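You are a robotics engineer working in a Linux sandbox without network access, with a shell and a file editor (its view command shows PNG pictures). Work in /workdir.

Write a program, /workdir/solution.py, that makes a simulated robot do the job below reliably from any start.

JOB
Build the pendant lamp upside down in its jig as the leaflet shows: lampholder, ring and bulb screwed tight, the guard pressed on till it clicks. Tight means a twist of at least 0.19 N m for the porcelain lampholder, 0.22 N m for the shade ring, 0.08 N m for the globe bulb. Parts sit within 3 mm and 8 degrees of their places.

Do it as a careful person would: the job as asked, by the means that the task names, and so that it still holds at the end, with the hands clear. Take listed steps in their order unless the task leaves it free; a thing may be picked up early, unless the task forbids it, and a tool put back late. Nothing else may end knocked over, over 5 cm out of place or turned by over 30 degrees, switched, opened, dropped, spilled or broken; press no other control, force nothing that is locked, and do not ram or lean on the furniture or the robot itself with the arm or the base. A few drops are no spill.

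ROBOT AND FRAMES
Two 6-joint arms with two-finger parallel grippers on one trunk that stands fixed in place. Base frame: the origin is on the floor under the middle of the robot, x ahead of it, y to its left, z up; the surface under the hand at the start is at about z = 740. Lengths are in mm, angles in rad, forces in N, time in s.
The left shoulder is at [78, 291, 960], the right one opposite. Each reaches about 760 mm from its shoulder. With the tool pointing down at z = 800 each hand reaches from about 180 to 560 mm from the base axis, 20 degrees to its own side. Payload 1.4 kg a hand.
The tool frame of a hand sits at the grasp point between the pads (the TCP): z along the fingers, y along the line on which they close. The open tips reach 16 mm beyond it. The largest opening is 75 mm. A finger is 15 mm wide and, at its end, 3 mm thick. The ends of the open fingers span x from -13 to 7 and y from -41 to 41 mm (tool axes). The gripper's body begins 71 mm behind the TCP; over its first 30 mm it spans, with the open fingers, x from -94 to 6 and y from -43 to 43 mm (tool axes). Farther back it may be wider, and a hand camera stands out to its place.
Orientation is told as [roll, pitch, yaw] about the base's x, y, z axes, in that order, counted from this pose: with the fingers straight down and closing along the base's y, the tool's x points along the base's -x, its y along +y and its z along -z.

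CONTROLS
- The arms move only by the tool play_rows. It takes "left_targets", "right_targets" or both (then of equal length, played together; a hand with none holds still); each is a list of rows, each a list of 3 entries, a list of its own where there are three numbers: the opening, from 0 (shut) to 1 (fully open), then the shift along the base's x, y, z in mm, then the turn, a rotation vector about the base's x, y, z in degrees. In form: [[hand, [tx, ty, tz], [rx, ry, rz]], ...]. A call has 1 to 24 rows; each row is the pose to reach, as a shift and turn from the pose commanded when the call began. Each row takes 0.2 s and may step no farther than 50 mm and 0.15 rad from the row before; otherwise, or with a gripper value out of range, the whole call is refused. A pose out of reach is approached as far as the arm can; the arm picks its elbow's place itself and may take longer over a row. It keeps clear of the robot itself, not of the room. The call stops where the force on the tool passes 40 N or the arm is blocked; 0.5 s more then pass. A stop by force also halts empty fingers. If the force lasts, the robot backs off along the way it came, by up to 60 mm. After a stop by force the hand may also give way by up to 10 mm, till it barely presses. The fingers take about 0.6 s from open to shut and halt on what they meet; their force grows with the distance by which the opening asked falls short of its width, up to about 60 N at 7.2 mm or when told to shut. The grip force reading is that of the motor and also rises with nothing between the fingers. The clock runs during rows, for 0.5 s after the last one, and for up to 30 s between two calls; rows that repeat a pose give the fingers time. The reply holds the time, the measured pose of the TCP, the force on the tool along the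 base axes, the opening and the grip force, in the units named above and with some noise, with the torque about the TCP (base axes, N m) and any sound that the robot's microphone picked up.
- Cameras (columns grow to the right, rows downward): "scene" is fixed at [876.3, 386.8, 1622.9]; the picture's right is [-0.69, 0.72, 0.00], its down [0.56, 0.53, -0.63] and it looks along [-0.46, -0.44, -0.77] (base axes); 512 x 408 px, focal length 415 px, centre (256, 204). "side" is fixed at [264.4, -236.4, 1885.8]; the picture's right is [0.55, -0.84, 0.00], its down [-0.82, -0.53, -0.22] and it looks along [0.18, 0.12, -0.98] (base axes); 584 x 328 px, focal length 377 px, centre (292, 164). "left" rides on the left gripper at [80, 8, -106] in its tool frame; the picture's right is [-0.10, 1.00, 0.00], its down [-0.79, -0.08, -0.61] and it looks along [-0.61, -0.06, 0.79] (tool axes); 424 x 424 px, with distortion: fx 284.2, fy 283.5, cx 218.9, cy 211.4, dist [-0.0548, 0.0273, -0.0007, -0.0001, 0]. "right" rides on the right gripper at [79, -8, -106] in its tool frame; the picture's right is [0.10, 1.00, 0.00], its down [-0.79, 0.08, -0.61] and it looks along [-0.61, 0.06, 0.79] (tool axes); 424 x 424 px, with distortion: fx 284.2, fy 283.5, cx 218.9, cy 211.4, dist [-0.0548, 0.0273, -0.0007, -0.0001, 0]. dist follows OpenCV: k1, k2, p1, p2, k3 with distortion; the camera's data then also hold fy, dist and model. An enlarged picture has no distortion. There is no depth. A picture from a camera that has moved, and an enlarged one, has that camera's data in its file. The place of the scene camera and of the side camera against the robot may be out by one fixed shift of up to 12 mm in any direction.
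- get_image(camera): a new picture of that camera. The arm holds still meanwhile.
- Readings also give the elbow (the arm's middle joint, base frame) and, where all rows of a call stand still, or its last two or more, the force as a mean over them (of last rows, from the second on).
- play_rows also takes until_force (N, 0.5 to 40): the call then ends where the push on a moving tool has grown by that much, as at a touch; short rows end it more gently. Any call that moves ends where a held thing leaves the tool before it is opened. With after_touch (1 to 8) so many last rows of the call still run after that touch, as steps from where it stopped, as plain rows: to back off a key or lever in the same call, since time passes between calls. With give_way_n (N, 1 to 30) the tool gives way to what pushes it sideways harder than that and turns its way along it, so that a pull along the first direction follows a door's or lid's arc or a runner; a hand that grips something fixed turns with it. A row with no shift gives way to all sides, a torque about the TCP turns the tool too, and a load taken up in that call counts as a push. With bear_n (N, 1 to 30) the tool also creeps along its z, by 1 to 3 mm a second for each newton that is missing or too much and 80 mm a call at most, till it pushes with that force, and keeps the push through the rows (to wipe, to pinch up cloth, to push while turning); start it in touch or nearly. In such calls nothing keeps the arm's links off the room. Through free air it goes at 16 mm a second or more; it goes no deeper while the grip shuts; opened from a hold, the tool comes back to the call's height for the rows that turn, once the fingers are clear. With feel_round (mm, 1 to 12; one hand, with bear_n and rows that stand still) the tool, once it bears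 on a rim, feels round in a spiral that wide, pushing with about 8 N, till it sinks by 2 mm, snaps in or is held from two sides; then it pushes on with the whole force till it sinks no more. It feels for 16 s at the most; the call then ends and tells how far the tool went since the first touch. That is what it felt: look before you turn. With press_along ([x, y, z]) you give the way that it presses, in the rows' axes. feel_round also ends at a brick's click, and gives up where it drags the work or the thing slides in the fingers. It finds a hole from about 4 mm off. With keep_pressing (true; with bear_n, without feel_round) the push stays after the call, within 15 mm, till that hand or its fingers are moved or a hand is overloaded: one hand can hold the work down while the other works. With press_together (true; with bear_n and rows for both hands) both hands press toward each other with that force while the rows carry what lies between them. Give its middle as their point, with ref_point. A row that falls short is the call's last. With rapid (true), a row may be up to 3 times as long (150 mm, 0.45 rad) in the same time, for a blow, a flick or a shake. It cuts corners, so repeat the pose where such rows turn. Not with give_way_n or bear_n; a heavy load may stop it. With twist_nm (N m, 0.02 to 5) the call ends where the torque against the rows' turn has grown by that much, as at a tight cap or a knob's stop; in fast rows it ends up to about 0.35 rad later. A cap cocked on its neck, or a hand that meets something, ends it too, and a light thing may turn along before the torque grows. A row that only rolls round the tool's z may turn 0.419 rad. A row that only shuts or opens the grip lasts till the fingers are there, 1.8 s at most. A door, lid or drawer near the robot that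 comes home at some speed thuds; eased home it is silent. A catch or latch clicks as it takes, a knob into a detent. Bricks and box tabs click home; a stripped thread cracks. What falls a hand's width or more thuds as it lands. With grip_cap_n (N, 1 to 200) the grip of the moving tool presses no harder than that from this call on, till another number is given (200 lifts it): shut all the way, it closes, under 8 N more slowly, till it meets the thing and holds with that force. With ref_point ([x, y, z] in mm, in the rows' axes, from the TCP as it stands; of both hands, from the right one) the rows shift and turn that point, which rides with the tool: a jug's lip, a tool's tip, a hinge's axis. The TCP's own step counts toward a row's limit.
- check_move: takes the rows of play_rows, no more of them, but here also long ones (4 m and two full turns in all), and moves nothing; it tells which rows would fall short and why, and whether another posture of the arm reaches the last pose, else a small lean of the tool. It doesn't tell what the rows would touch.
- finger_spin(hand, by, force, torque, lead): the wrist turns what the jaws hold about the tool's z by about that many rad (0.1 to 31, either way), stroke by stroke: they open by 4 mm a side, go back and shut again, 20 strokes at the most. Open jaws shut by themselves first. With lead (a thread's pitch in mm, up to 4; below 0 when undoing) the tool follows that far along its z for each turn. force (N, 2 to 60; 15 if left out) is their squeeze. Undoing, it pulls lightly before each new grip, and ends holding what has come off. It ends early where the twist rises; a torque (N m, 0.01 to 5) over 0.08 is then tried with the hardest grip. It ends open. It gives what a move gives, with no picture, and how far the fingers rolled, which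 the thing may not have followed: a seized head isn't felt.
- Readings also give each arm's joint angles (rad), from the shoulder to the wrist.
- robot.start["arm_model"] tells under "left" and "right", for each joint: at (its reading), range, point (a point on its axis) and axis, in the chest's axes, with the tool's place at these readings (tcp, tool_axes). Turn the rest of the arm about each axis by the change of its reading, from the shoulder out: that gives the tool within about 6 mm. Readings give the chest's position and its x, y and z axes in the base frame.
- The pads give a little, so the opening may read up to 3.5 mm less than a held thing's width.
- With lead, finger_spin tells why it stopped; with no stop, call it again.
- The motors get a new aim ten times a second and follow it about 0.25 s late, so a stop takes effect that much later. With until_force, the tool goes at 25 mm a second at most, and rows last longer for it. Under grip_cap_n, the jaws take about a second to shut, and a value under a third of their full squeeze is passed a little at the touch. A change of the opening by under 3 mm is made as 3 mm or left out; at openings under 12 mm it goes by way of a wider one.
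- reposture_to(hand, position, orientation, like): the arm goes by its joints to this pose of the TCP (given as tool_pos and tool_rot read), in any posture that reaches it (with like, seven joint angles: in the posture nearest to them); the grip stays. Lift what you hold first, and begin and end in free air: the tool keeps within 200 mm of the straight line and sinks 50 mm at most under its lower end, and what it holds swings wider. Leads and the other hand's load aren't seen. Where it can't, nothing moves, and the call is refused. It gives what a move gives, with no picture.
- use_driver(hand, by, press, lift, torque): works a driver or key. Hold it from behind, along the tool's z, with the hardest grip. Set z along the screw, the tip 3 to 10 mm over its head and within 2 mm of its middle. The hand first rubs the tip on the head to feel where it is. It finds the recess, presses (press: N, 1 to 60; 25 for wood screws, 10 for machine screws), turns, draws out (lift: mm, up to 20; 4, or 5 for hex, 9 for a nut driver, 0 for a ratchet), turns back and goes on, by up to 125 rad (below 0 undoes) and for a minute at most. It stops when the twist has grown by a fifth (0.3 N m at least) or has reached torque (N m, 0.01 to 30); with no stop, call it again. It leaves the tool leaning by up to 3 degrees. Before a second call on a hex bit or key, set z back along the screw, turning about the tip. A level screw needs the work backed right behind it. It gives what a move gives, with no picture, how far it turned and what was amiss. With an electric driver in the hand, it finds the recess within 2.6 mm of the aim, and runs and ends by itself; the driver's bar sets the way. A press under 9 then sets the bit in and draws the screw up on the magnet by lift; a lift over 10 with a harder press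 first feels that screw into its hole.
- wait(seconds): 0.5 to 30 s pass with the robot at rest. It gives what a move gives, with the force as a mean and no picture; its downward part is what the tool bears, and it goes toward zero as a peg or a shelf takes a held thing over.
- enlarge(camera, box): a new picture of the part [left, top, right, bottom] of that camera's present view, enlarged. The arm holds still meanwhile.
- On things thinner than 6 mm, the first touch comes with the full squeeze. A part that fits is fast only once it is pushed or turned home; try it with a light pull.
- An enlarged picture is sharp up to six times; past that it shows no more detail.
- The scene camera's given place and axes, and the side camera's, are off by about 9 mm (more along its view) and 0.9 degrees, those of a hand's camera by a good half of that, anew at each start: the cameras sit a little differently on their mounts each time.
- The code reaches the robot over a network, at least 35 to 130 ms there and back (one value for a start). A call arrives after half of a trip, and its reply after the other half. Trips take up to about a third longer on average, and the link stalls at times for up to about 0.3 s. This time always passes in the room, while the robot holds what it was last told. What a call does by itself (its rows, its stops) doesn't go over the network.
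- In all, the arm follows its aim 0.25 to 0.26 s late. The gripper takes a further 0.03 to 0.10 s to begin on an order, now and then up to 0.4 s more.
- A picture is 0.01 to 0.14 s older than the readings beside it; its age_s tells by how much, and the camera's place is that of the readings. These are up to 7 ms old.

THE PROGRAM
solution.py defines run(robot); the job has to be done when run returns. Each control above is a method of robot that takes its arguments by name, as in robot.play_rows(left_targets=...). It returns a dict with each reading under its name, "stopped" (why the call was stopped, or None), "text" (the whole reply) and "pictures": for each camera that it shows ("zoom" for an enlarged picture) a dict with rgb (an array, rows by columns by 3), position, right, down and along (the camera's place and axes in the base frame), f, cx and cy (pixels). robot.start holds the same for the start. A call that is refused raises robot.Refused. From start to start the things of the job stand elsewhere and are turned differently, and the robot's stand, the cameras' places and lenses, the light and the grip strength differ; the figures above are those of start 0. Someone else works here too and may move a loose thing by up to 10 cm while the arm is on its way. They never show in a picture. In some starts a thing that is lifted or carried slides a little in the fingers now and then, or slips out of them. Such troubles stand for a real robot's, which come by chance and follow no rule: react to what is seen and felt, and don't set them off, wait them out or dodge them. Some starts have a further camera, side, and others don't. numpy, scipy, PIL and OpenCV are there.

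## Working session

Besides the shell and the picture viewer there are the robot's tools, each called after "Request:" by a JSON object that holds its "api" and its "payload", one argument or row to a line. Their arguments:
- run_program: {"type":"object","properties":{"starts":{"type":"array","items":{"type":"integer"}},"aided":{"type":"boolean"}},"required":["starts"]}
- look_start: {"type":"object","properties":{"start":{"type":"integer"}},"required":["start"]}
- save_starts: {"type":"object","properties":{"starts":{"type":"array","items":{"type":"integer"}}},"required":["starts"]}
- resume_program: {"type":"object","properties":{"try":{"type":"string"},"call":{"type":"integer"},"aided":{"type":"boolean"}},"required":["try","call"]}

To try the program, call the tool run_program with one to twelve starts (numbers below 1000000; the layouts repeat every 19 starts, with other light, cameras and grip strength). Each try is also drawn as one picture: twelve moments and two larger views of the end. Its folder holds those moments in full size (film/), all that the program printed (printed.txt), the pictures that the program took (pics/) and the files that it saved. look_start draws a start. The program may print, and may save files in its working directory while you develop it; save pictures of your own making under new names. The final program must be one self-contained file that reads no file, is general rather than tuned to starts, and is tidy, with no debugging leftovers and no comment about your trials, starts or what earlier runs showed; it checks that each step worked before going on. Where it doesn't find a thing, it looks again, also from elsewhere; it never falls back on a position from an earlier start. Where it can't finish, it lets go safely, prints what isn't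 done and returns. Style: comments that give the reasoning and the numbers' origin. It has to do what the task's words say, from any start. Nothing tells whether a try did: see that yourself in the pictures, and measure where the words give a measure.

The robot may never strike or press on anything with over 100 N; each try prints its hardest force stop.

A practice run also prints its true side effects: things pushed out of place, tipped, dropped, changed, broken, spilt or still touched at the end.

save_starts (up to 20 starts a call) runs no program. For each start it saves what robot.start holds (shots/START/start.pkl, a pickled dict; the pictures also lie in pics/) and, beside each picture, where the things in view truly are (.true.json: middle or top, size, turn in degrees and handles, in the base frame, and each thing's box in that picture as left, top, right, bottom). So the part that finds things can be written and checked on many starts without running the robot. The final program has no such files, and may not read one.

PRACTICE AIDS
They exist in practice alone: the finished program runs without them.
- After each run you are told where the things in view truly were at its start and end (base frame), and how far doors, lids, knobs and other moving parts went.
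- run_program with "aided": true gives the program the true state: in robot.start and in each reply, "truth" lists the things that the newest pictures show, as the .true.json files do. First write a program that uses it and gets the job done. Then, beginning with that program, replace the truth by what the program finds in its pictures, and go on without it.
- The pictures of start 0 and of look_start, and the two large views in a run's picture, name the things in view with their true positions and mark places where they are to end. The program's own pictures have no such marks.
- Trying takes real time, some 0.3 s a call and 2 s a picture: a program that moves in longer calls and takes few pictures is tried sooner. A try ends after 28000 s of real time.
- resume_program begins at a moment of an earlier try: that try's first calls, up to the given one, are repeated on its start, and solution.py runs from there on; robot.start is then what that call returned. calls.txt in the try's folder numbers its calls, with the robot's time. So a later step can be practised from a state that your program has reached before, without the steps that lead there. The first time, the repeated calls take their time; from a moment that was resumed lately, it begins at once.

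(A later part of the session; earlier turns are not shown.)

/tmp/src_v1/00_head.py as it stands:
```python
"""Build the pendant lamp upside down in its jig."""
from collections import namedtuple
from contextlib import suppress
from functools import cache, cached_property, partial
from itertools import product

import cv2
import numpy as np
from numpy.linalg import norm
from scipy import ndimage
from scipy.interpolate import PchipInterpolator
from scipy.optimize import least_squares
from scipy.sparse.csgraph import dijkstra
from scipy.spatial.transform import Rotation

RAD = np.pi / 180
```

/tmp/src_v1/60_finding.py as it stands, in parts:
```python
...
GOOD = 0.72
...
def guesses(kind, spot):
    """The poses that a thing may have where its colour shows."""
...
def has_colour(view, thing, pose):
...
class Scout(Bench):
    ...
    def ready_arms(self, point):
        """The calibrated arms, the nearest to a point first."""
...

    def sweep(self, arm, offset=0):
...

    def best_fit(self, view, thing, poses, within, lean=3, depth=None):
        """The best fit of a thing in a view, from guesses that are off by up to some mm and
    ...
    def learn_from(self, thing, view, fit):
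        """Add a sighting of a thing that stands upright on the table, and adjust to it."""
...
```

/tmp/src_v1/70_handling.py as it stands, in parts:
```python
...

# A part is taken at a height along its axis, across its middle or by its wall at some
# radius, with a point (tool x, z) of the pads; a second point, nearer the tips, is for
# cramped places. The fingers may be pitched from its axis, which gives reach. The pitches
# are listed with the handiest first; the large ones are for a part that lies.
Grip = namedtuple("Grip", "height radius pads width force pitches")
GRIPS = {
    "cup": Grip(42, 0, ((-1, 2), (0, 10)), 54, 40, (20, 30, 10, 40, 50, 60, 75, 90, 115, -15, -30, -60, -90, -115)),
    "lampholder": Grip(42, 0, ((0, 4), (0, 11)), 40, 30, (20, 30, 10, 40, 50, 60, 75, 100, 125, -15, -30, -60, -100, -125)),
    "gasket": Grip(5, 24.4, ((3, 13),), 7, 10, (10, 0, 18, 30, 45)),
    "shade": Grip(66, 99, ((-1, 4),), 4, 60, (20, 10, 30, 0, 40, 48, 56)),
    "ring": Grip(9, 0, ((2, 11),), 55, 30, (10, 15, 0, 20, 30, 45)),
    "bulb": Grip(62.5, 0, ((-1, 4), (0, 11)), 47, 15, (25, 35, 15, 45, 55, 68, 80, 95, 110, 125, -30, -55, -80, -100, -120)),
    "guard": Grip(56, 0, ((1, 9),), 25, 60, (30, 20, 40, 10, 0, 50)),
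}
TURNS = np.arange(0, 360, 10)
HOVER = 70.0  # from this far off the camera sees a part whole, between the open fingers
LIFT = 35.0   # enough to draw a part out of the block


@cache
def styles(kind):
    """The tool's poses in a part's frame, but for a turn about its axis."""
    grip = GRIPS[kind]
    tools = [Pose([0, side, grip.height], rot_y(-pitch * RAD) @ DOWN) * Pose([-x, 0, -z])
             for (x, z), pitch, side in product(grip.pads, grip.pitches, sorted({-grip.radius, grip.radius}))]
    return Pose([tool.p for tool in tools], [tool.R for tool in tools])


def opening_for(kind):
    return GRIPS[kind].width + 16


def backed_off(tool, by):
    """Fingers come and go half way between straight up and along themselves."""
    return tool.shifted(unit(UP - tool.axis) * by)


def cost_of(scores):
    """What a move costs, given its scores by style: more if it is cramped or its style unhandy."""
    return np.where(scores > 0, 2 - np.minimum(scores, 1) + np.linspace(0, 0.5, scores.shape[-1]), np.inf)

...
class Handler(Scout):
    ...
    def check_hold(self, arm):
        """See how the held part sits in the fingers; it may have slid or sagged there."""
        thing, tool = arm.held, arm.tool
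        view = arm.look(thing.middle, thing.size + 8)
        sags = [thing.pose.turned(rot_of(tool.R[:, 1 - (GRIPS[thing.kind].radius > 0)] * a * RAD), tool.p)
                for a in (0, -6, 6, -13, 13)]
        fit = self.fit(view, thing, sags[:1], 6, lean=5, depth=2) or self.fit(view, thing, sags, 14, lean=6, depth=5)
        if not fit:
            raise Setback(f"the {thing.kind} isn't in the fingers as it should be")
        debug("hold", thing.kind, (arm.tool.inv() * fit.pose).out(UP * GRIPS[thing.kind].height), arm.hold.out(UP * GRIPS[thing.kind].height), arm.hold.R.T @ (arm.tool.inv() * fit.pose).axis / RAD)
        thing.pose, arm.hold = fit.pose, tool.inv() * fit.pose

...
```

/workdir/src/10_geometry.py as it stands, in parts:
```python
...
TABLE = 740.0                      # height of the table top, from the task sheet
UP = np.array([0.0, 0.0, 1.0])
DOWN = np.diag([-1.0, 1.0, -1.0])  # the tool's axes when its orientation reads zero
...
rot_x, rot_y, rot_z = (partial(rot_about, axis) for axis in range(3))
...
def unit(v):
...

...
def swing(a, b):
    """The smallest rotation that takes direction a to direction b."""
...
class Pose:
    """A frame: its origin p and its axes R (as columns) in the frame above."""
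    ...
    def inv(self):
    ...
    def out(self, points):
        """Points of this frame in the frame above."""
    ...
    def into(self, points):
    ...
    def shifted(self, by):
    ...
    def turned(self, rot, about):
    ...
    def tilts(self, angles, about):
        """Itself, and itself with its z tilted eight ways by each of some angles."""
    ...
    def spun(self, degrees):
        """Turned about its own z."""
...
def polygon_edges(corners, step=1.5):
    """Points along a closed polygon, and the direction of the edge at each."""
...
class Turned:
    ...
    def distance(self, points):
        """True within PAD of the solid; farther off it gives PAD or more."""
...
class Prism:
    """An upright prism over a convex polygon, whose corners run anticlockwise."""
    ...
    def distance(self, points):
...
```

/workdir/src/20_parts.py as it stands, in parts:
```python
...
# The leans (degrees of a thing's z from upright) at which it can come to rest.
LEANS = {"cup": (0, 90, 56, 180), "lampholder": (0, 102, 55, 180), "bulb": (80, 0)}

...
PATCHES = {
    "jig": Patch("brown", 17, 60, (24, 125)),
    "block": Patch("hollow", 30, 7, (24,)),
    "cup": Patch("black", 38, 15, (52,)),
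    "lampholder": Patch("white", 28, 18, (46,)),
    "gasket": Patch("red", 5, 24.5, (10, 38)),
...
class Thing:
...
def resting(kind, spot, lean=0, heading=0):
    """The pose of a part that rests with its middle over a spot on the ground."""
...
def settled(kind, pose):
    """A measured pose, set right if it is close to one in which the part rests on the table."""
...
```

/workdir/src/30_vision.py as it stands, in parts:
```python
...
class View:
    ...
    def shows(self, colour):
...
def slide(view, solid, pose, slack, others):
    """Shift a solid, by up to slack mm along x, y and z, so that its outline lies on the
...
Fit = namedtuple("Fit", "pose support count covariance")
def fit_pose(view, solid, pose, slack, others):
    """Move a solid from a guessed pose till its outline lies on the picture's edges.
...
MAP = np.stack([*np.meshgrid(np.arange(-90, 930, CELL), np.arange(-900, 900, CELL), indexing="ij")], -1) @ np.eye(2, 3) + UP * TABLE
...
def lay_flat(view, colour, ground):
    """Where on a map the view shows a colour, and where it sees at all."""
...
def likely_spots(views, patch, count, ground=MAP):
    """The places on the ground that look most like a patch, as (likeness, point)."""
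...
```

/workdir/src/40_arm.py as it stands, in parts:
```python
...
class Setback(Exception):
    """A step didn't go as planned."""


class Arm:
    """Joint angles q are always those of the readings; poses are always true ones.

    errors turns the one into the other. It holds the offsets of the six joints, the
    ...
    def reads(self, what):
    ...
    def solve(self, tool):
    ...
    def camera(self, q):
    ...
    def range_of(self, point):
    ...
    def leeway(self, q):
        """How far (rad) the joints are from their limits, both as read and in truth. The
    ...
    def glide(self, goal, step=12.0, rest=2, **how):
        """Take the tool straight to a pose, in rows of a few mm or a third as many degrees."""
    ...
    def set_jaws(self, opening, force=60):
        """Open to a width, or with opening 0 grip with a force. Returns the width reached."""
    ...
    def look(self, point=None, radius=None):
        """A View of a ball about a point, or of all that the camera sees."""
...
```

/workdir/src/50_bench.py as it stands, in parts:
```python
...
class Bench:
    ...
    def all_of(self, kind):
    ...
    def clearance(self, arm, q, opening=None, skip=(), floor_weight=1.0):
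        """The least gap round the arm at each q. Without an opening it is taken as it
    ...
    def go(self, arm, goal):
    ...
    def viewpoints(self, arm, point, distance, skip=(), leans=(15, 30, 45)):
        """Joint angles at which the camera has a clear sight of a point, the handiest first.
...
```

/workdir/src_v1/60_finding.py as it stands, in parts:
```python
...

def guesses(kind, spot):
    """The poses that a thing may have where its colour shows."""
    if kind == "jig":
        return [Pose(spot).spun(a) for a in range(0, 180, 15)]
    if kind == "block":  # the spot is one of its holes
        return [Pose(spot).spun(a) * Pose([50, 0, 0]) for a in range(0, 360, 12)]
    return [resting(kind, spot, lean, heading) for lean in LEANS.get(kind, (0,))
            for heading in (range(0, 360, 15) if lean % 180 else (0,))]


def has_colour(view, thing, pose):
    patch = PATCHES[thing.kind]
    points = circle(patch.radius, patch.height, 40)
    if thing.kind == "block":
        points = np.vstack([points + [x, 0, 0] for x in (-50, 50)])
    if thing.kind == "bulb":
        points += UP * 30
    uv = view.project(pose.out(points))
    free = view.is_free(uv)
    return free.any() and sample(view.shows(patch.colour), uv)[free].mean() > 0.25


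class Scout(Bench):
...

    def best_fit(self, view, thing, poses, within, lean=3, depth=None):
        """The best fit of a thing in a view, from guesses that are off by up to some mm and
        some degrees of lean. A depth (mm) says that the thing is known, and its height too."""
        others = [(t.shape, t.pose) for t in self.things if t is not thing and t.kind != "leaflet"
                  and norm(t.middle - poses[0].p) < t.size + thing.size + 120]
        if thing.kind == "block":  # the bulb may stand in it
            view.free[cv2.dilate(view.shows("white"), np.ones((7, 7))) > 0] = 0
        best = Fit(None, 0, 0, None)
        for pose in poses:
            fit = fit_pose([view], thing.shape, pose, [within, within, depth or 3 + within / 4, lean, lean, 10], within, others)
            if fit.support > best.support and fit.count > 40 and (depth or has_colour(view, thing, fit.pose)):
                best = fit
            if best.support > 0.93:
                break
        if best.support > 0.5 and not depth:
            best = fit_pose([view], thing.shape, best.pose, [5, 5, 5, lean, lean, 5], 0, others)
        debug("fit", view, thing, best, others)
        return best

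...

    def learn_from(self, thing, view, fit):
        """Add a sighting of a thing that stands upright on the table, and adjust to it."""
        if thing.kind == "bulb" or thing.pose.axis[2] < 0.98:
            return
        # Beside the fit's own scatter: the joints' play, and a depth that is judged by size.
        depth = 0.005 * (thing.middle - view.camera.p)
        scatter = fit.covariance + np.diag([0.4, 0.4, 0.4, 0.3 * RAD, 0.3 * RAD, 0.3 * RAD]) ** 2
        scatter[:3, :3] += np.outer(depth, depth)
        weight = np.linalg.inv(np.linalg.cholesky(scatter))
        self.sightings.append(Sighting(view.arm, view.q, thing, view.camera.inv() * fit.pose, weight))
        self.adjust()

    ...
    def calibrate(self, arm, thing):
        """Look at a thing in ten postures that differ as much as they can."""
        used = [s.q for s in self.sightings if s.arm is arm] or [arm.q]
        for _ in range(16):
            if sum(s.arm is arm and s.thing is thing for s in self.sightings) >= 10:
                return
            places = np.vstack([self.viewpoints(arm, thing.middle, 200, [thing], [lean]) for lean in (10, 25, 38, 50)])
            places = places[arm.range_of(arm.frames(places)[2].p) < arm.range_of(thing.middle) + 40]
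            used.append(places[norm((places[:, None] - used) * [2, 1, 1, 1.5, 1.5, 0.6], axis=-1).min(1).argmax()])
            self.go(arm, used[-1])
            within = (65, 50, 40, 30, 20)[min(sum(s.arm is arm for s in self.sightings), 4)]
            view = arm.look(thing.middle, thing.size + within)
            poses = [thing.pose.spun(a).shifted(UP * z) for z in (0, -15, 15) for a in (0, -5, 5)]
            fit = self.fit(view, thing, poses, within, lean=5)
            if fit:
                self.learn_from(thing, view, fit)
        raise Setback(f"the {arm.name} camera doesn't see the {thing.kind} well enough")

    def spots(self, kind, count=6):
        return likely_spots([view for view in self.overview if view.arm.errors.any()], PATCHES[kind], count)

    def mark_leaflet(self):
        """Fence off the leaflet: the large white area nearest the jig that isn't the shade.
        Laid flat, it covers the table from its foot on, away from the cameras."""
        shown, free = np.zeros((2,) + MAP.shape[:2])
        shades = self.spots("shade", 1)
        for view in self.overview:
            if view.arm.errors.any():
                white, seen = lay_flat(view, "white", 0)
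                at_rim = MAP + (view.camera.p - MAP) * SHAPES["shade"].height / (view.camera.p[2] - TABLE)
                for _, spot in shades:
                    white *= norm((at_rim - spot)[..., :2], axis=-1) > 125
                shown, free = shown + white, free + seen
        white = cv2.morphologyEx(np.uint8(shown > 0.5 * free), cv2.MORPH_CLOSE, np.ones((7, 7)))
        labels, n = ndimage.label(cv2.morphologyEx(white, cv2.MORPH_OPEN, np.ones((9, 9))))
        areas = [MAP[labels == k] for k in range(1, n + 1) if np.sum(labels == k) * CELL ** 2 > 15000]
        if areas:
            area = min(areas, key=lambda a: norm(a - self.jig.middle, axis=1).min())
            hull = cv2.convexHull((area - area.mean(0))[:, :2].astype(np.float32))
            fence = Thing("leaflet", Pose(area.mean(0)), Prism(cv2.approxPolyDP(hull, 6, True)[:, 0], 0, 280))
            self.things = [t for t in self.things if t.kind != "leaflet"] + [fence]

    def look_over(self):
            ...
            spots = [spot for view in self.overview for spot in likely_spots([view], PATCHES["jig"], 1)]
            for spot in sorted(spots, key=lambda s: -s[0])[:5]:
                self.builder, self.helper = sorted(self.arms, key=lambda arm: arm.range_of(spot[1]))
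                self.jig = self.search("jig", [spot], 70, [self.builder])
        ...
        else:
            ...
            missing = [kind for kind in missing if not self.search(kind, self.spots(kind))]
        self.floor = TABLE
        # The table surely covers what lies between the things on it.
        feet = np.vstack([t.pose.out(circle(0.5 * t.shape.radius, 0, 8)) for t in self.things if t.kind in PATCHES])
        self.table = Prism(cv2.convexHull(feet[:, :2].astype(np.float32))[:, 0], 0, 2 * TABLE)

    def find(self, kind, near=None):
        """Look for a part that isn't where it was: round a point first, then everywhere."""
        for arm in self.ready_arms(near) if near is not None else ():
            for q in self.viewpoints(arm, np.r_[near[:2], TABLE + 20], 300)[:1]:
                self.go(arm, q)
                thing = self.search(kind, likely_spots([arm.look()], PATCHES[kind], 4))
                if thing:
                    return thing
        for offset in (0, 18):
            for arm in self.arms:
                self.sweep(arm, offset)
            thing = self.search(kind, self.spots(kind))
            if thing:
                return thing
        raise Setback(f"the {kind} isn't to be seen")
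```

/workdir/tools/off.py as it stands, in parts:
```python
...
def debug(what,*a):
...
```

```bash
cd /workdir && cat > tools/ed.py <<'E'
def sub(p,a,b):
    s=open(p).read(); assert s.count(a)==1,(p,a[:60],s.count(a)); open(p,'w').write(s.replace(a,b))
def between(p,a,b,new):
    s=open(p).read(); assert s.count(a)==1,(p,a[:60],s.count(a)); i=s.index(a); j=s.index(b,i) if b else len(s); open(p,'w').write(s[:i]+new+s[j:])
E
python3 - <<'E'
exec(open('/workdir/tools/ed.py').read())
sub('src/20_parts.py','"bulb": (80, 0)}','"bulb": (80,)}')
p='src/60_finding.py'
between(p,'def guesses(','def has_colour','''def guesses(kind, spot, tumbled=False):
    """The poses that a thing may have where its colour shows. A part that has tumbled may
    also lean on something, at any angle."""
    if kind == "jig":
        return [Pose(spot).spun(a) for a in range(0, 180, 15)]
    if kind == "block":  # the spot is one of its holes
        return [Pose(spot).spun(a) * Pose([50, 0, 0]) for a in range(0, 360, 12)]
    leans = LEANS.get(kind, (0,))
    if tumbled:
        leans += tuple(range(10, 170 if kind in LEANS else 50 if kind in ("shade", "guard") else 100, 13))
    poses = [resting(kind, spot, lean, heading) for lean in leans
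             for heading in np.linspace(0, 360, int(24 * np.sin(lean * RAD)) + 1, endpoint=False)]
    return poses + [Pose(spot + UP * 5)] * (kind == "bulb")  # it may stand in the block


''')
between(p,'    def best_fit(','    def learn_from','''    def best_fit(self, view, thing, poses, within, lean=3, depth=None, by_colour=True):
        """The best fit of a thing in a view, from guesses that are off by up to some mm and
        some degrees of lean. A depth (mm) says that its height is known that well."""
        others = [(t.shape, t.pose) for t in self.things if t is not thing and t.kind != "leaflet"
                  and norm(t.middle - poses[0].p) < t.size + thing.size + 120]
        if thing.kind == "block":  # the bulb may stand in it
            view.free[cv2.dilate(view.shows("white"), np.ones((7, 7))) > 0] = 0
        slack = [within, within, depth or 3 + within / 4, lean, lean, 10]
        starts = sorted((slide(view, thing.shape, pose, slack[:3], others) for pose in poses), key=lambda s: -s[0])
        best = Fit(None, 0, 0, None)
        for _, pose in starts[:16]:
            fit = fit_pose(view, thing.shape, pose, slack, others)
            if fit.support > best.support and fit.count > 40 and (not by_colour or has_colour(view, thing, fit.pose)):
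                best = fit
            if best.support > 0.93:
                break
        if best.support > 0.5 and not depth:
            best = fit_pose(view, thing.shape, best.pose, [5, 5, 5, lean, lean, 5], others)
        debug("fit", view, thing, best, others)
        return best

    def fit(self, *args, **how):
        """As best_fit, but None if that is poor."""
        best = self.best_fit(*args, **how)
        return best if best.support > GOOD else None

    def inspect(self, thing, poses, within, arms=None, tries=2, lean=3):
        """Look for a thing from near, from more than one side if need be, and note its pose."""
        point = poses[0].out(UP * thing.shape.height / 2)
        skip = [t for t in self.things if norm(t.middle - point) < t.size or t is thing]
        for arm in arms or self.ready_arms(point):
            places = self.viewpoints(arm, point, 140 + 1.4 * thing.size, skip)
            for _ in range(tries):
                if not len(places):
                    break
                self.go(arm, places[0])
                view = arm.look(point, 1.1 * thing.size + within)
                fit = self.fit(view, thing, poses, within, lean)
                if fit:
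                    thing.pose = fit.pose
                    return view, fit
                places = places[norm(arm.camera(places).p - view.camera.p, axis=1) > 100]
            if len(places):
                break
        return None

    def search(self, kind, spots, within=25, arms=None, tumbled=False):
        """Inspect spots till one holds a thing of this kind that isn't known yet."""
        for spot in spots:
            thing = Thing(kind, Pose(spot))
            seen = self.inspect(thing, guesses(kind, spot, tumbled), within, arms, lean=8 if tumbled else 3)
            if seen and not any(norm(t.middle - thing.middle) < 22 for t in self.coloured_like(kind)):
                self.things.append(thing)
                if kind not in ("jig", "block"):
                    thing.pose = settled(kind, thing.pose)
                if self.floor > TABLE:  # nothing has been touched yet, so it stands on the table
                    self.learn_from(thing, *seen)
                return thing
        return None

    def coloured_like(self, kind):
        return [t for t in self.things if t.kind in PATCHES and PATCHES[t.kind].colour == PATCHES[kind].colour]

    def spots(self, kind, views=None, grounds=(MAP,), count=6):
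        """Where a kind of thing may be, the likeliest first; last come the places where a
        known thing would account for its colour. The leaflet and the robot are left out."""
        views = views or [view for view in self.overview if view.arm.errors.any()]
        fences = self.all_of("leaflet") + self.all_of("beam")
        ranked, spots = [], []
        for ground in grounds:
            for likeness, spot in likely_spots(views, PATCHES[kind], count, ground):
                claimed = any(norm((t.middle - spot)[:2]) < t.shape.radius + 8 for t in self.coloured_like(kind))
                if all(t.shape.distance(t.pose.into([max(spot[0], 40), spot[1], TABLE + 90])) > 5 for t in fences):
                    ranked.append((claimed - likeness, spot))
        for _, spot in sorted(ranked, key=lambda s: s[0]):
            if all(norm(spot - other) > 20 for other in spots):
                spots.append(spot)
        return spots[:count]

''')
between(p,'''    def spots(self, kind, count=6):''','    def mark_leaflet','')
sub(p,'shades = self.spots("shade", 1)','shades = likely_spots([view for view in self.overview if view.arm.errors.any()], PATCHES["shade"], 1)')
sub(p,'lay_flat(view, "white", 0)','lay_flat(view, "white", MAP)')
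sub(p,'''            for spot in sorted(spots, key=lambda s: -s[0])[:5]:
                self.builder, self.helper = sorted(self.arms, key=lambda arm: arm.range_of(spot[1]))''','''            for _, spot in sorted(spots, key=lambda s: -s[0])[:5]:
                self.builder, self.helper = sorted(self.arms, key=lambda arm: arm.range_of(spot))''')
between(p,'        self.floor = TABLE\n',None,'''        self.floor = TABLE
        self.mark_table()

    def mark_table(self):
        """The table is square to the jig, and reaches at least as far as the things on it."""
        points = [t.middle for t in self.things if t.kind in PATCHES]
        for leaflet in self.all_of("leaflet"):
            foot = leaflet.pose.out(polygon_edges(leaflet.shape.corners)[0])
            points.append(foot[norm(foot - self.jig.middle, axis=1).argmin()])
        points = self.jig.pose.into(points)
        low, high = points.min(0), points.max(0)
        self.table = Prism(self.jig.pose.out([low, [high[0], low[1], 0], high, [low[0], high[1], 0]]), 0, 2 * TABLE)

    def relief(self):
        """The map, raised on to the things that a part may have fallen on."""
        ground = MAP.copy()
        for thing in self.all_of("jig") + self.all_of("block") + self.all_of("shade"):
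            near = norm((MAP - thing.middle)[..., :2], axis=-1) < thing.size
            columns = MAP[near][:, None] + np.outer(np.arange(0, 200, 1.5), UP)
            inside = thing.shape.distance(thing.pose.into(columns)) < 0.5
            ground[near, 2] = np.maximum(ground[near, 2], (columns[..., 2] * inside).max(1))
        return ground

    def looks(self, near):
        """Sets of views that get ever wider: from two sides of a point, then of everything."""
        point = np.r_[near[:2], TABLE + 20]
        for arm in self.ready_arms(point)[:1]:
            places = self.viewpoints(arm, point, 330, self.things)
            for _ in range(2):
                if len(places):
                    self.go(arm, places[0])
                    view = arm.look()
                    places = places[norm(arm.camera(places).p - view.camera.p, axis=1) > 150]
                    yield [view]
        offset = self.chance.uniform(-10, 18)
        for arm in self.arms:
            self.sweep(arm, offset)
        yield self.overview

    def find(self, kind, near):
        """Look for a part that has fallen or has been moved from near a point."""
        grounds = self.relief(), MAP
        for views in self.looks(near):
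            spots = self.spots(kind, views, grounds, 2 if len(views) == 1 else 5)
            thing = self.search(kind, spots, tumbled=True)
            if thing:
                return thing
        # A white part doesn't stand out from the inside of the shade.
        insides = [shade.pose.out(UP * 5) for shade in self.all_of("shade") if PATCHES[kind].colour == "white"]
        thing = self.search(kind, insides, 60, tumbled=True)
        if thing:
            return thing
        raise Setback(f"the {kind} isn't to be seen")
''')
sub(p,'fit = self.fit(view, thing, poses, within, lean=5)','fit = self.fit(view, thing, poses, within, lean=5)')

p='src/70_handling.py'
between(p,'# A part is taken at',None,'''# A part is taken at a height along its axis, across its middle or by its wall at some
# radius, with a point (tool x, z) of the pads; a second point, nearer the tips, is for
# cramped places. The fingers may be pitched from its axis, which gives reach. The pitches
# are listed with the handiest first; the large ones are for a part that lies. A part's
# first grip is the one to fit it with. The second takes its thin end, to move it at all.
Grip = namedtuple("Grip", "height radius pads width force pitches")
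ASLANT = (90, 115, 135, -90, -115, -135)
GRIPS = {
    "cup": (Grip(42, 0, ((-1, 2), (0, 10)), 54, 45, (20, 30, 10, 40, 50, 60, 75, -15, -35, -60, *ASLANT)),
            Grip(8, 0, ((1, 9),), 23, 45, ASLANT)),
    "lampholder": (Grip(42, 0, ((0, 4), (0, 12)), 40, 30, (20, 30, 10, 40, 50, 60, 68, -15, -35, -60, *ASLANT)),
                   Grip(5, 0, ((1, 10),), 34, 40, ASLANT)),
    "gasket": (Grip(4, 24.4, ((3, 13),), 7, 10, (10, 0, 18, 30, 40, 50, -20, -40)),),
    "shade": (Grip(66, 99, ((-1, 4),), 4, 60, (20, 10, 30, 0, 40, 48, 56)),),
    "ring": (Grip(9, 0, ((2, 11),), 55, 30, (10, 15, 0, 20, 30, 40, 50, -20, -45, 70, 90)),
             Grip(9, 24.4, ((2, 11),), 7, 30, (0, 20, 40, -20))),
    "bulb": (Grip(62.5, 0, ((-1, 4), (0, 11)), 47, 15, (25, 35, 15, 45, 55, 70, -30, -55, -75, *ASLANT)),
             Grip(12, 0, ((1, 10),), 26, 25, (60, -60, *ASLANT))),
    "guard": (Grip(56, 0, ((1, 9),), 25, 60, (30, 20, 40, 10, 0, 50, 60)),),
}
TURNS = np.arange(0, 360, 10)
HOVER = 70.0  # from this far off the camera sees a part whole, between the open fingers
LIFT = 35.0   # enough to draw a part out of the block
PLAY = 16.0   # how much wider than a part the fingers open

# Every way of holding a kind of part, as columns: the grip, the pitch, how handy it is
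# (up to 1), the point that is gripped and the tool's pose, both in the part's frame.
Styles = namedtuple("Styles", "grip pitch ease point tool")
Hop = namedtuple("Hop", "arm style tool place")


@cache
def styles(kind):
    rows = []
    for g, grip in enumerate(GRIPS[kind]):
        for (k, (x, z)), (n, pitch) in product(enumerate(grip.pads), enumerate(grip.pitches)):
            for side in sorted({-grip.radius, grip.radius}):
                tool = Pose([0, side, grip.height], rot_y(-pitch * RAD) @ DOWN)
                rows.append((grip, pitch, 0.4 ** g * 0.8 ** k * 0.96 ** n, tool.p, tool.out([-x, 0, -z]), tool.R))
    grips, *columns = zip(*rows)
    pitch, ease, point, p, R = map(np.array, columns)
    return Styles(grips, pitch, ease, point, Pose(p, R))


def backed_off(tool, by):
    """Fingers come and go half way between straight up and along themselves."""
    return tool.shifted(unit(UP - tool.axis) * by)


def cost_of(scores):
    """What a move costs: 1 at best, and as much as two moves at a score of an eighth."""
    return np.where(scores > 0, 1 - np.log2(np.maximum(scores, 1e-9)) / 3, np.inf)


def turns_of(pose, every=False):
    """The turns of a part about its axis that may serve: any if it stands; if it lies, first
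    of all those that leave its y about level, as the fingers close along that."""
    x, y, z = pose.axis
    level = Pose(pose.p, rot_z(np.arctan2(y, x)) @ rot_y(np.arccos(np.clip(z, -1, 1))))
    return level.spun(TURNS if every or abs(z) > 0.9 else [0, -20, 20, 180, 160, 200])


class Handler(Scout):
    def __init__(self, robot):
        super().__init__(robot)
        self.built = []    # the parts that are in place
        self.shunned = {}  # for each kind of part, the extra cost of the grips tried so far

    def loose(self, *kinds):
        return [thing for thing in self.things if thing.kind in kinds and thing not in self.built]

    def rate(self, arm, tools, opening, rise=LIFT):
        """How well (up to 1; 0 is not at all) the open hand gets to each tool pose, and has
        the reach to lift a part from it. It is best with the jaws level."""
        way = [tools, backed_off(tools, 20), backed_off(tools, HOVER), tools.shifted(UP * rise)]
        q = np.array([arm.solve(tool) for tool in way])
        score = np.minimum(arm.leeway(q).min(0) - 0.03, 0.3) / 0.3
        for step, margin in enumerate((0, 1, 8)):
            ok = score > 0
            gap = self.clearance(arm, q[step, ok], np.broadcast_to(opening, ok.shape)[ok], floor_weight=5)
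            score[ok] = np.minimum(score[ok], (gap - margin) / 5)
        return np.maximum(score, 0) * (1 - np.abs(tools.R[..., 2, 1]))

    def ratings(self, arm, thing, turns, holds, opening, rise=LIFT, span=0):
        """The tool poses and their scores, by a thing's turn and by hold (the tool's pose in
        the thing's frame). With a span the hand must also be able to turn the thing
        clockwise by so many degrees."""
        thing.pose, kept = turns[0], thing.pose
        tools = turns[:, None] * holds
        scores = self.rate(arm, tools, opening, rise)
        thing.pose = kept
        return tools, np.min([np.roll(scores, k, 0) for k in range(span // 10 + 1)], 0)

    def options(self, thing, pose, rise=LIFT, span=0, every=False, skew=0):
        """For each arm and style, the score and tool pose of its best turn."""
        style = styles(thing.kind)
        holds, openings = style.tool.turned(rot_x(skew * RAD), style.point), [grip.width + PLAY for grip in style.grip]
        tools, scores = zip(*(self.ratings(arm, thing, turns_of(pose, every), holds, openings, rise, span) for arm in self.arms))
        return np.max(scores, 1) * style.ease, tools[0][np.argmax(scores, 1), np.arange(len(style.ease))]

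    def picks(self, thing):
        """The options for picking a part up. As a last resort the jaws come at it skew, which
        gives reach; it swings into line as they shut."""
        scores, tools = self.options(thing, thing.pose, every=True)
        for skew in (-15, 15, -28, 28):
            more, others = self.options(thing, thing.pose, every=True, skew=skew)
            better = more / abs(skew) > scores
            scores[better], tools.p[better], tools.R[better] = more[better] / abs(skew), others.p[better], others.R[better]
        return scores, tools

    def stages(self, thing, avoid=()):
        """Poses in which a part may be put down on the table, clear of all things and 160 mm
        or more from the points to avoid. Those near it or near the jig come up most often."""
        spots = MAP[::5, ::5].reshape(-1, 3)
        spots = spots[(self.table.distance(spots) < -10) & (np.min([arm.range_of(spots) for arm in self.arms], 0) < 680)]
        for point in avoid:
            spots = spots[norm((spots - point)[:, :2], axis=1) > 160 + thing.size / 2]
        leans = [0] * (thing.kind != "bulb")
        if thing.kind in LEANS and (thing.pose.axis[2] < 0.95 or not leans):
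            leans += [next(lean for lean in LEANS[thing.kind] if lean)] * 3
        order = np.argsort(self.detour(thing, spots) + self.chance.exponential(600, len(spots)))
        poses = (resting(thing.kind, spots[i], lean, self.chance.uniform(0, 360)) for i in order for lean in leans)
        poses = (pose for pose in poses if self.gap(pose.out(thing.bulk.skin), [thing]).min() > 12)
        return list(islice(poses, 50 * len(leans)))

    def detour(self, thing, spots):
        return norm(spots - thing.middle, axis=-1) + norm(spots - self.jig.middle, axis=-1)

    def next_hop(self, thing, goal, avoid=()):
        """The first move of the cheapest way for a part to where a goal (scores by arm and
        style) is met, or None. Its place is None for the goal itself; with points to avoid,
        it is always a place on the table."""
        here, tools = self.picks(thing)
        shunned = self.shunned.setdefault(thing.kind, np.zeros(here.shape))
        cost, place = cost_of(here * goal) + shunned + (np.inf if avoid else 0), None
        poses = self.stages(thing, avoid) if cost.min() > 2.5 and here.any() else []
        if poses:
            scores = np.array([self.options(thing, pose)[0] for pose in poses])
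            remaining = cost_of((scores * goal).max((1, 2)))
            between = cost_of(np.array([(scores * own).max((1, 2)) for own in scores]))
            for _ in range(2):
                remaining = np.minimum(remaining, (between + remaining).min(1))
            remaining += self.detour(thing, np.array([pose.p for pose in poses])) / 1000
            costs = cost_of(here * scores) + shunned + remaining[:, None, None]
            best = costs.min((1, 2)).argmin()
            if costs.min() < cost.min():
                cost, place = costs[best], poses[best]
        if np.isinf(cost.min()):
            return None
        a, style = np.unravel_index(cost.argmin(), cost.shape)
        debug("hop", thing.kind, self.arms[a].name, GRIPS[thing.kind].index(styles(thing.kind).grip[style]), styles(thing.kind).pitch[style], f"pick {here[a, style]:.2f} cost {cost.min():.2f}", place and (place.p.round(), place.axis))
        return Hop(self.arms[a], style, tools[a, style], place)

    def refit(self, arm, thing, within=12):
        """Look at a resting thing from where the arm is, and note its pose. Returns the support."""
        view = arm.look(thing.middle, thing.size + within)
        fit = self.best_fit(view, thing, [thing.pose], within, lean=1.5, depth=1.5, by_colour=False)
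        if fit.support > GOOD:
            thing.pose = fit.pose
        return fit.support

    def check_hold(self, arm):
        """See how the held part sits in the fingers; it may have slid or swung there."""
        thing, tool = arm.held, arm.tool
        view = arm.look(thing.middle, thing.size + 8)
        fit = (self.fit(view, thing, [thing.pose], 6, lean=5, depth=2, by_colour=False)
               or self.fit(view, thing, thing.pose.tilts((7, 14, 23, 33), tool.p), 14, lean=6, depth=5, by_colour=False))
        if not fit:
            raise Setback(f"the {thing.kind} isn't in the fingers as it should be")
        debug("hold", thing.kind, (tool.inv() * fit.pose).out(arm.hold.into(np.zeros(3))), arm.hold.R.T @ (tool.inv() * fit.pose).axis / RAD)
        thing.pose, arm.hold = fit.pose, tool.inv() * fit.pose
        return view

    def reach_for(self, arm, thing, tool):
        """Bring the open fingers round a part, with the tool at about this pose."""
        self.go(arm, arm.solve(backed_off(tool, HOVER)))
        # From near, less of the part shows; that look mainly tells that it is still there.
        for heights, least in (((30,), GOOD), ((18, 8, 0), GOOD / 2)):
            middle, axis = thing.middle, thing.pose.axis
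            if self.refit(arm, thing) < least:
                raise Setback(f"the {thing.kind} isn't where it was")
            tool = tool.turned(swing(axis, thing.pose.axis), middle).shifted(thing.middle - middle)
            if any(arm.glide(backed_off(tool, height), step=8) for height in heights):
                raise Setback(f"the fingers met something on their way to the {thing.kind}")

    def grip(self, arm, thing, expected, force):
        """Shut the fingers on a part. The pads give by up to 3.5 mm, and rubber a little more."""
        width = arm.set_jaws(0, force)
        debug("grip", thing.kind, width, arm.reads("finger_force"))
        if not max(expected - 5, 0.3) < width < expected + 4:
            raise Setback(f"the fingers closed to {width:.0f} mm on the {thing.kind}")
        return width

    def make(self, hop, thing):
        """Pick a part up as a hop says, and put it down again if the hop has a place."""
        arm, style = hop.arm, styles(thing.kind)
        self.shunned[thing.kind][self.arms.index(arm), hop.style] += 0.4  # should this go wrong, try another way
        grip = style.grip[hop.style]
        arm.opening = grip.width + PLAY
        self.reach_for(arm, thing, hop.tool)
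        arm.gripped = self.grip(arm, thing, grip.width, grip.force)
        arm.held, arm.hold = thing, style.tool[hop.style].inv()
        if arm.glide(arm.tool.shifted(UP * LIFT), step=8):
            raise Setback(f"the {thing.kind} can't be lifted")
        self.check_hold(arm)
        if hop.place:
            self.set_down(arm, hop.place)

    def held_ratings(self, arm, pose, rise=LIFT, span=0):
        tools, scores = self.ratings(arm, arm.held, turns_of(pose, True), arm.hold.inv(), arm.gripped + PLAY, rise, span)
        return tools[scores.argmax(), 0], scores.max()

    def bring(self, arm, pose, height, span=0):
        """Carry the held part to some height over a pose, turned as suits the arm best."""
        tool, score = self.held_ratings(arm, pose, height, span)
        debug("bring", score)
        if not score:
            raise Setback(f"the {arm.held.kind} has shifted too far in the fingers")
        self.go(arm, arm.solve(tool.shifted(UP * height)))

    def align(self, arm, pose, height, turn=0):
        """Set the held part's axis on that of a pose, some height above it, turning it
        clockwise by some degrees on the way."""
        held = arm.held.pose
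        tool = arm.tool.turned(rot_z(-turn * RAD) @ swing(held.axis, pose.axis), held.p)
        return arm.glide(tool.shifted(pose.p + UP * height - held.p), step=6)

    def bear(self, arm, force):
        arm.glide(arm.tool, rest=6, bear_n=force, press_along=[0, 0, -1])

    def let_go(self, arm):
        arm.held = None
        arm.set_jaws(arm.reads("width") + PLAY + 2)
        arm.glide(backed_off(arm.tool, HOVER), step=8)

    def set_down(self, arm, pose):
        self.bring(arm, pose, LIFT)
        with suppress(Unseen):  # then the touch will tell where it ends
            self.check_hold(arm)
        self.align(arm, pose, 4)
        self.bear(arm, 3)
        debug("set down", arm.held.pose.p - pose.p, arm.reads("contact_force"))
        self.shunned.pop(arm.held.kind, None)
        self.let_go(arm)

    def builder_options(self, thing, pose, rise, span, steepest):
        """As options, but for the builder with the first grip, and with its camera looking at
        the part from the side, so that it sees the part's foot and what lies under it."""
        scores, tools = self.options(thing, pose, rise, span)
        style = styles(thing.kind)
        scores *= [grip is style.grip[0] and 0 <= pitch <= steepest for grip, pitch in zip(style.grip, style.pitch)]
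        scores[self.arms.index(self.helper)] = 0
        return scores, tools

    def put_aside(self, thing, avoid):
        hop = self.next_hop(thing, self.options(thing, thing.pose)[0] * 0 + 1, avoid)
        if hop:
            self.make(hop, thing)
        return hop

    def clear_way(self, thing, goal):
        """Put aside the nearest loose part without which a part could be fetched."""
        for other in sorted(self.loose(*GRIPS), key=lambda t: norm(t.middle - thing.middle))[1:]:
            self.things.remove(other)
            hop = self.next_hop(thing, goal)
            self.things.append(other)
            if hop and self.put_aside(other, [thing.middle, (hop.place or self.jig.pose).p]):
                return
        raise Setback(f"no hand can take the {thing.kind} where it has to go")

    def fetch(self, thing, goal):
        """Get a part into a hand, with a grip that meets a goal (as next_hop takes it)."""
        for _ in range(6):
            hop = self.next_hop(thing, goal)
            if hop is None:
                self.clear_way(thing, goal)
                continue
            self.make(hop, thing)
            if hop.place is None:
                return
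        raise Setback(f"the {thing.kind} gets no nearer")

    def clear_hands(self):
        """After a setback: put down what is held, and get the fingers off the work."""
        for arm in self.arms:
            if arm.held:
                with suppress(Setback):
                    arm.glide(arm.tool.shifted(UP * LIFT), step=8)
                    places = self.stages(arm.held)
                    costs = [cost_of(self.held_ratings(arm, place)[1]) + self.detour(arm.held, place.p) / 1000 for place in places]
                    self.set_down(arm, places[np.argmin(costs)])
            if not arm.opening:
                self.let_go(arm)
            elif self.clearance(arm, arm.q) < 10:
                arm.glide(backed_off(arm.tool, HOVER / 2), step=8)
''')
sub(p,'''            raise Setback(f"the {thing.kind} isn't in the fingers as it should be")''','''            raise Unseen(f"the {thing.kind} isn't in the fingers as it should be")''')
sub(p,'hop = self.next_hop(thing, self.options(thing, thing.pose)[0] * 0 + 1, avoid)','hop = self.next_hop(thing, 1, avoid)')
sub('src/40_arm.py','''    """A step didn't go as planned."""
''','''    """A step didn't go as planned."""


class Unseen(Setback):
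    """A held part doesn't show where it should."""
''')
sub('src/00_head.py','from itertools import product','from itertools import islice, product')
E
```

```text
(no output)
```

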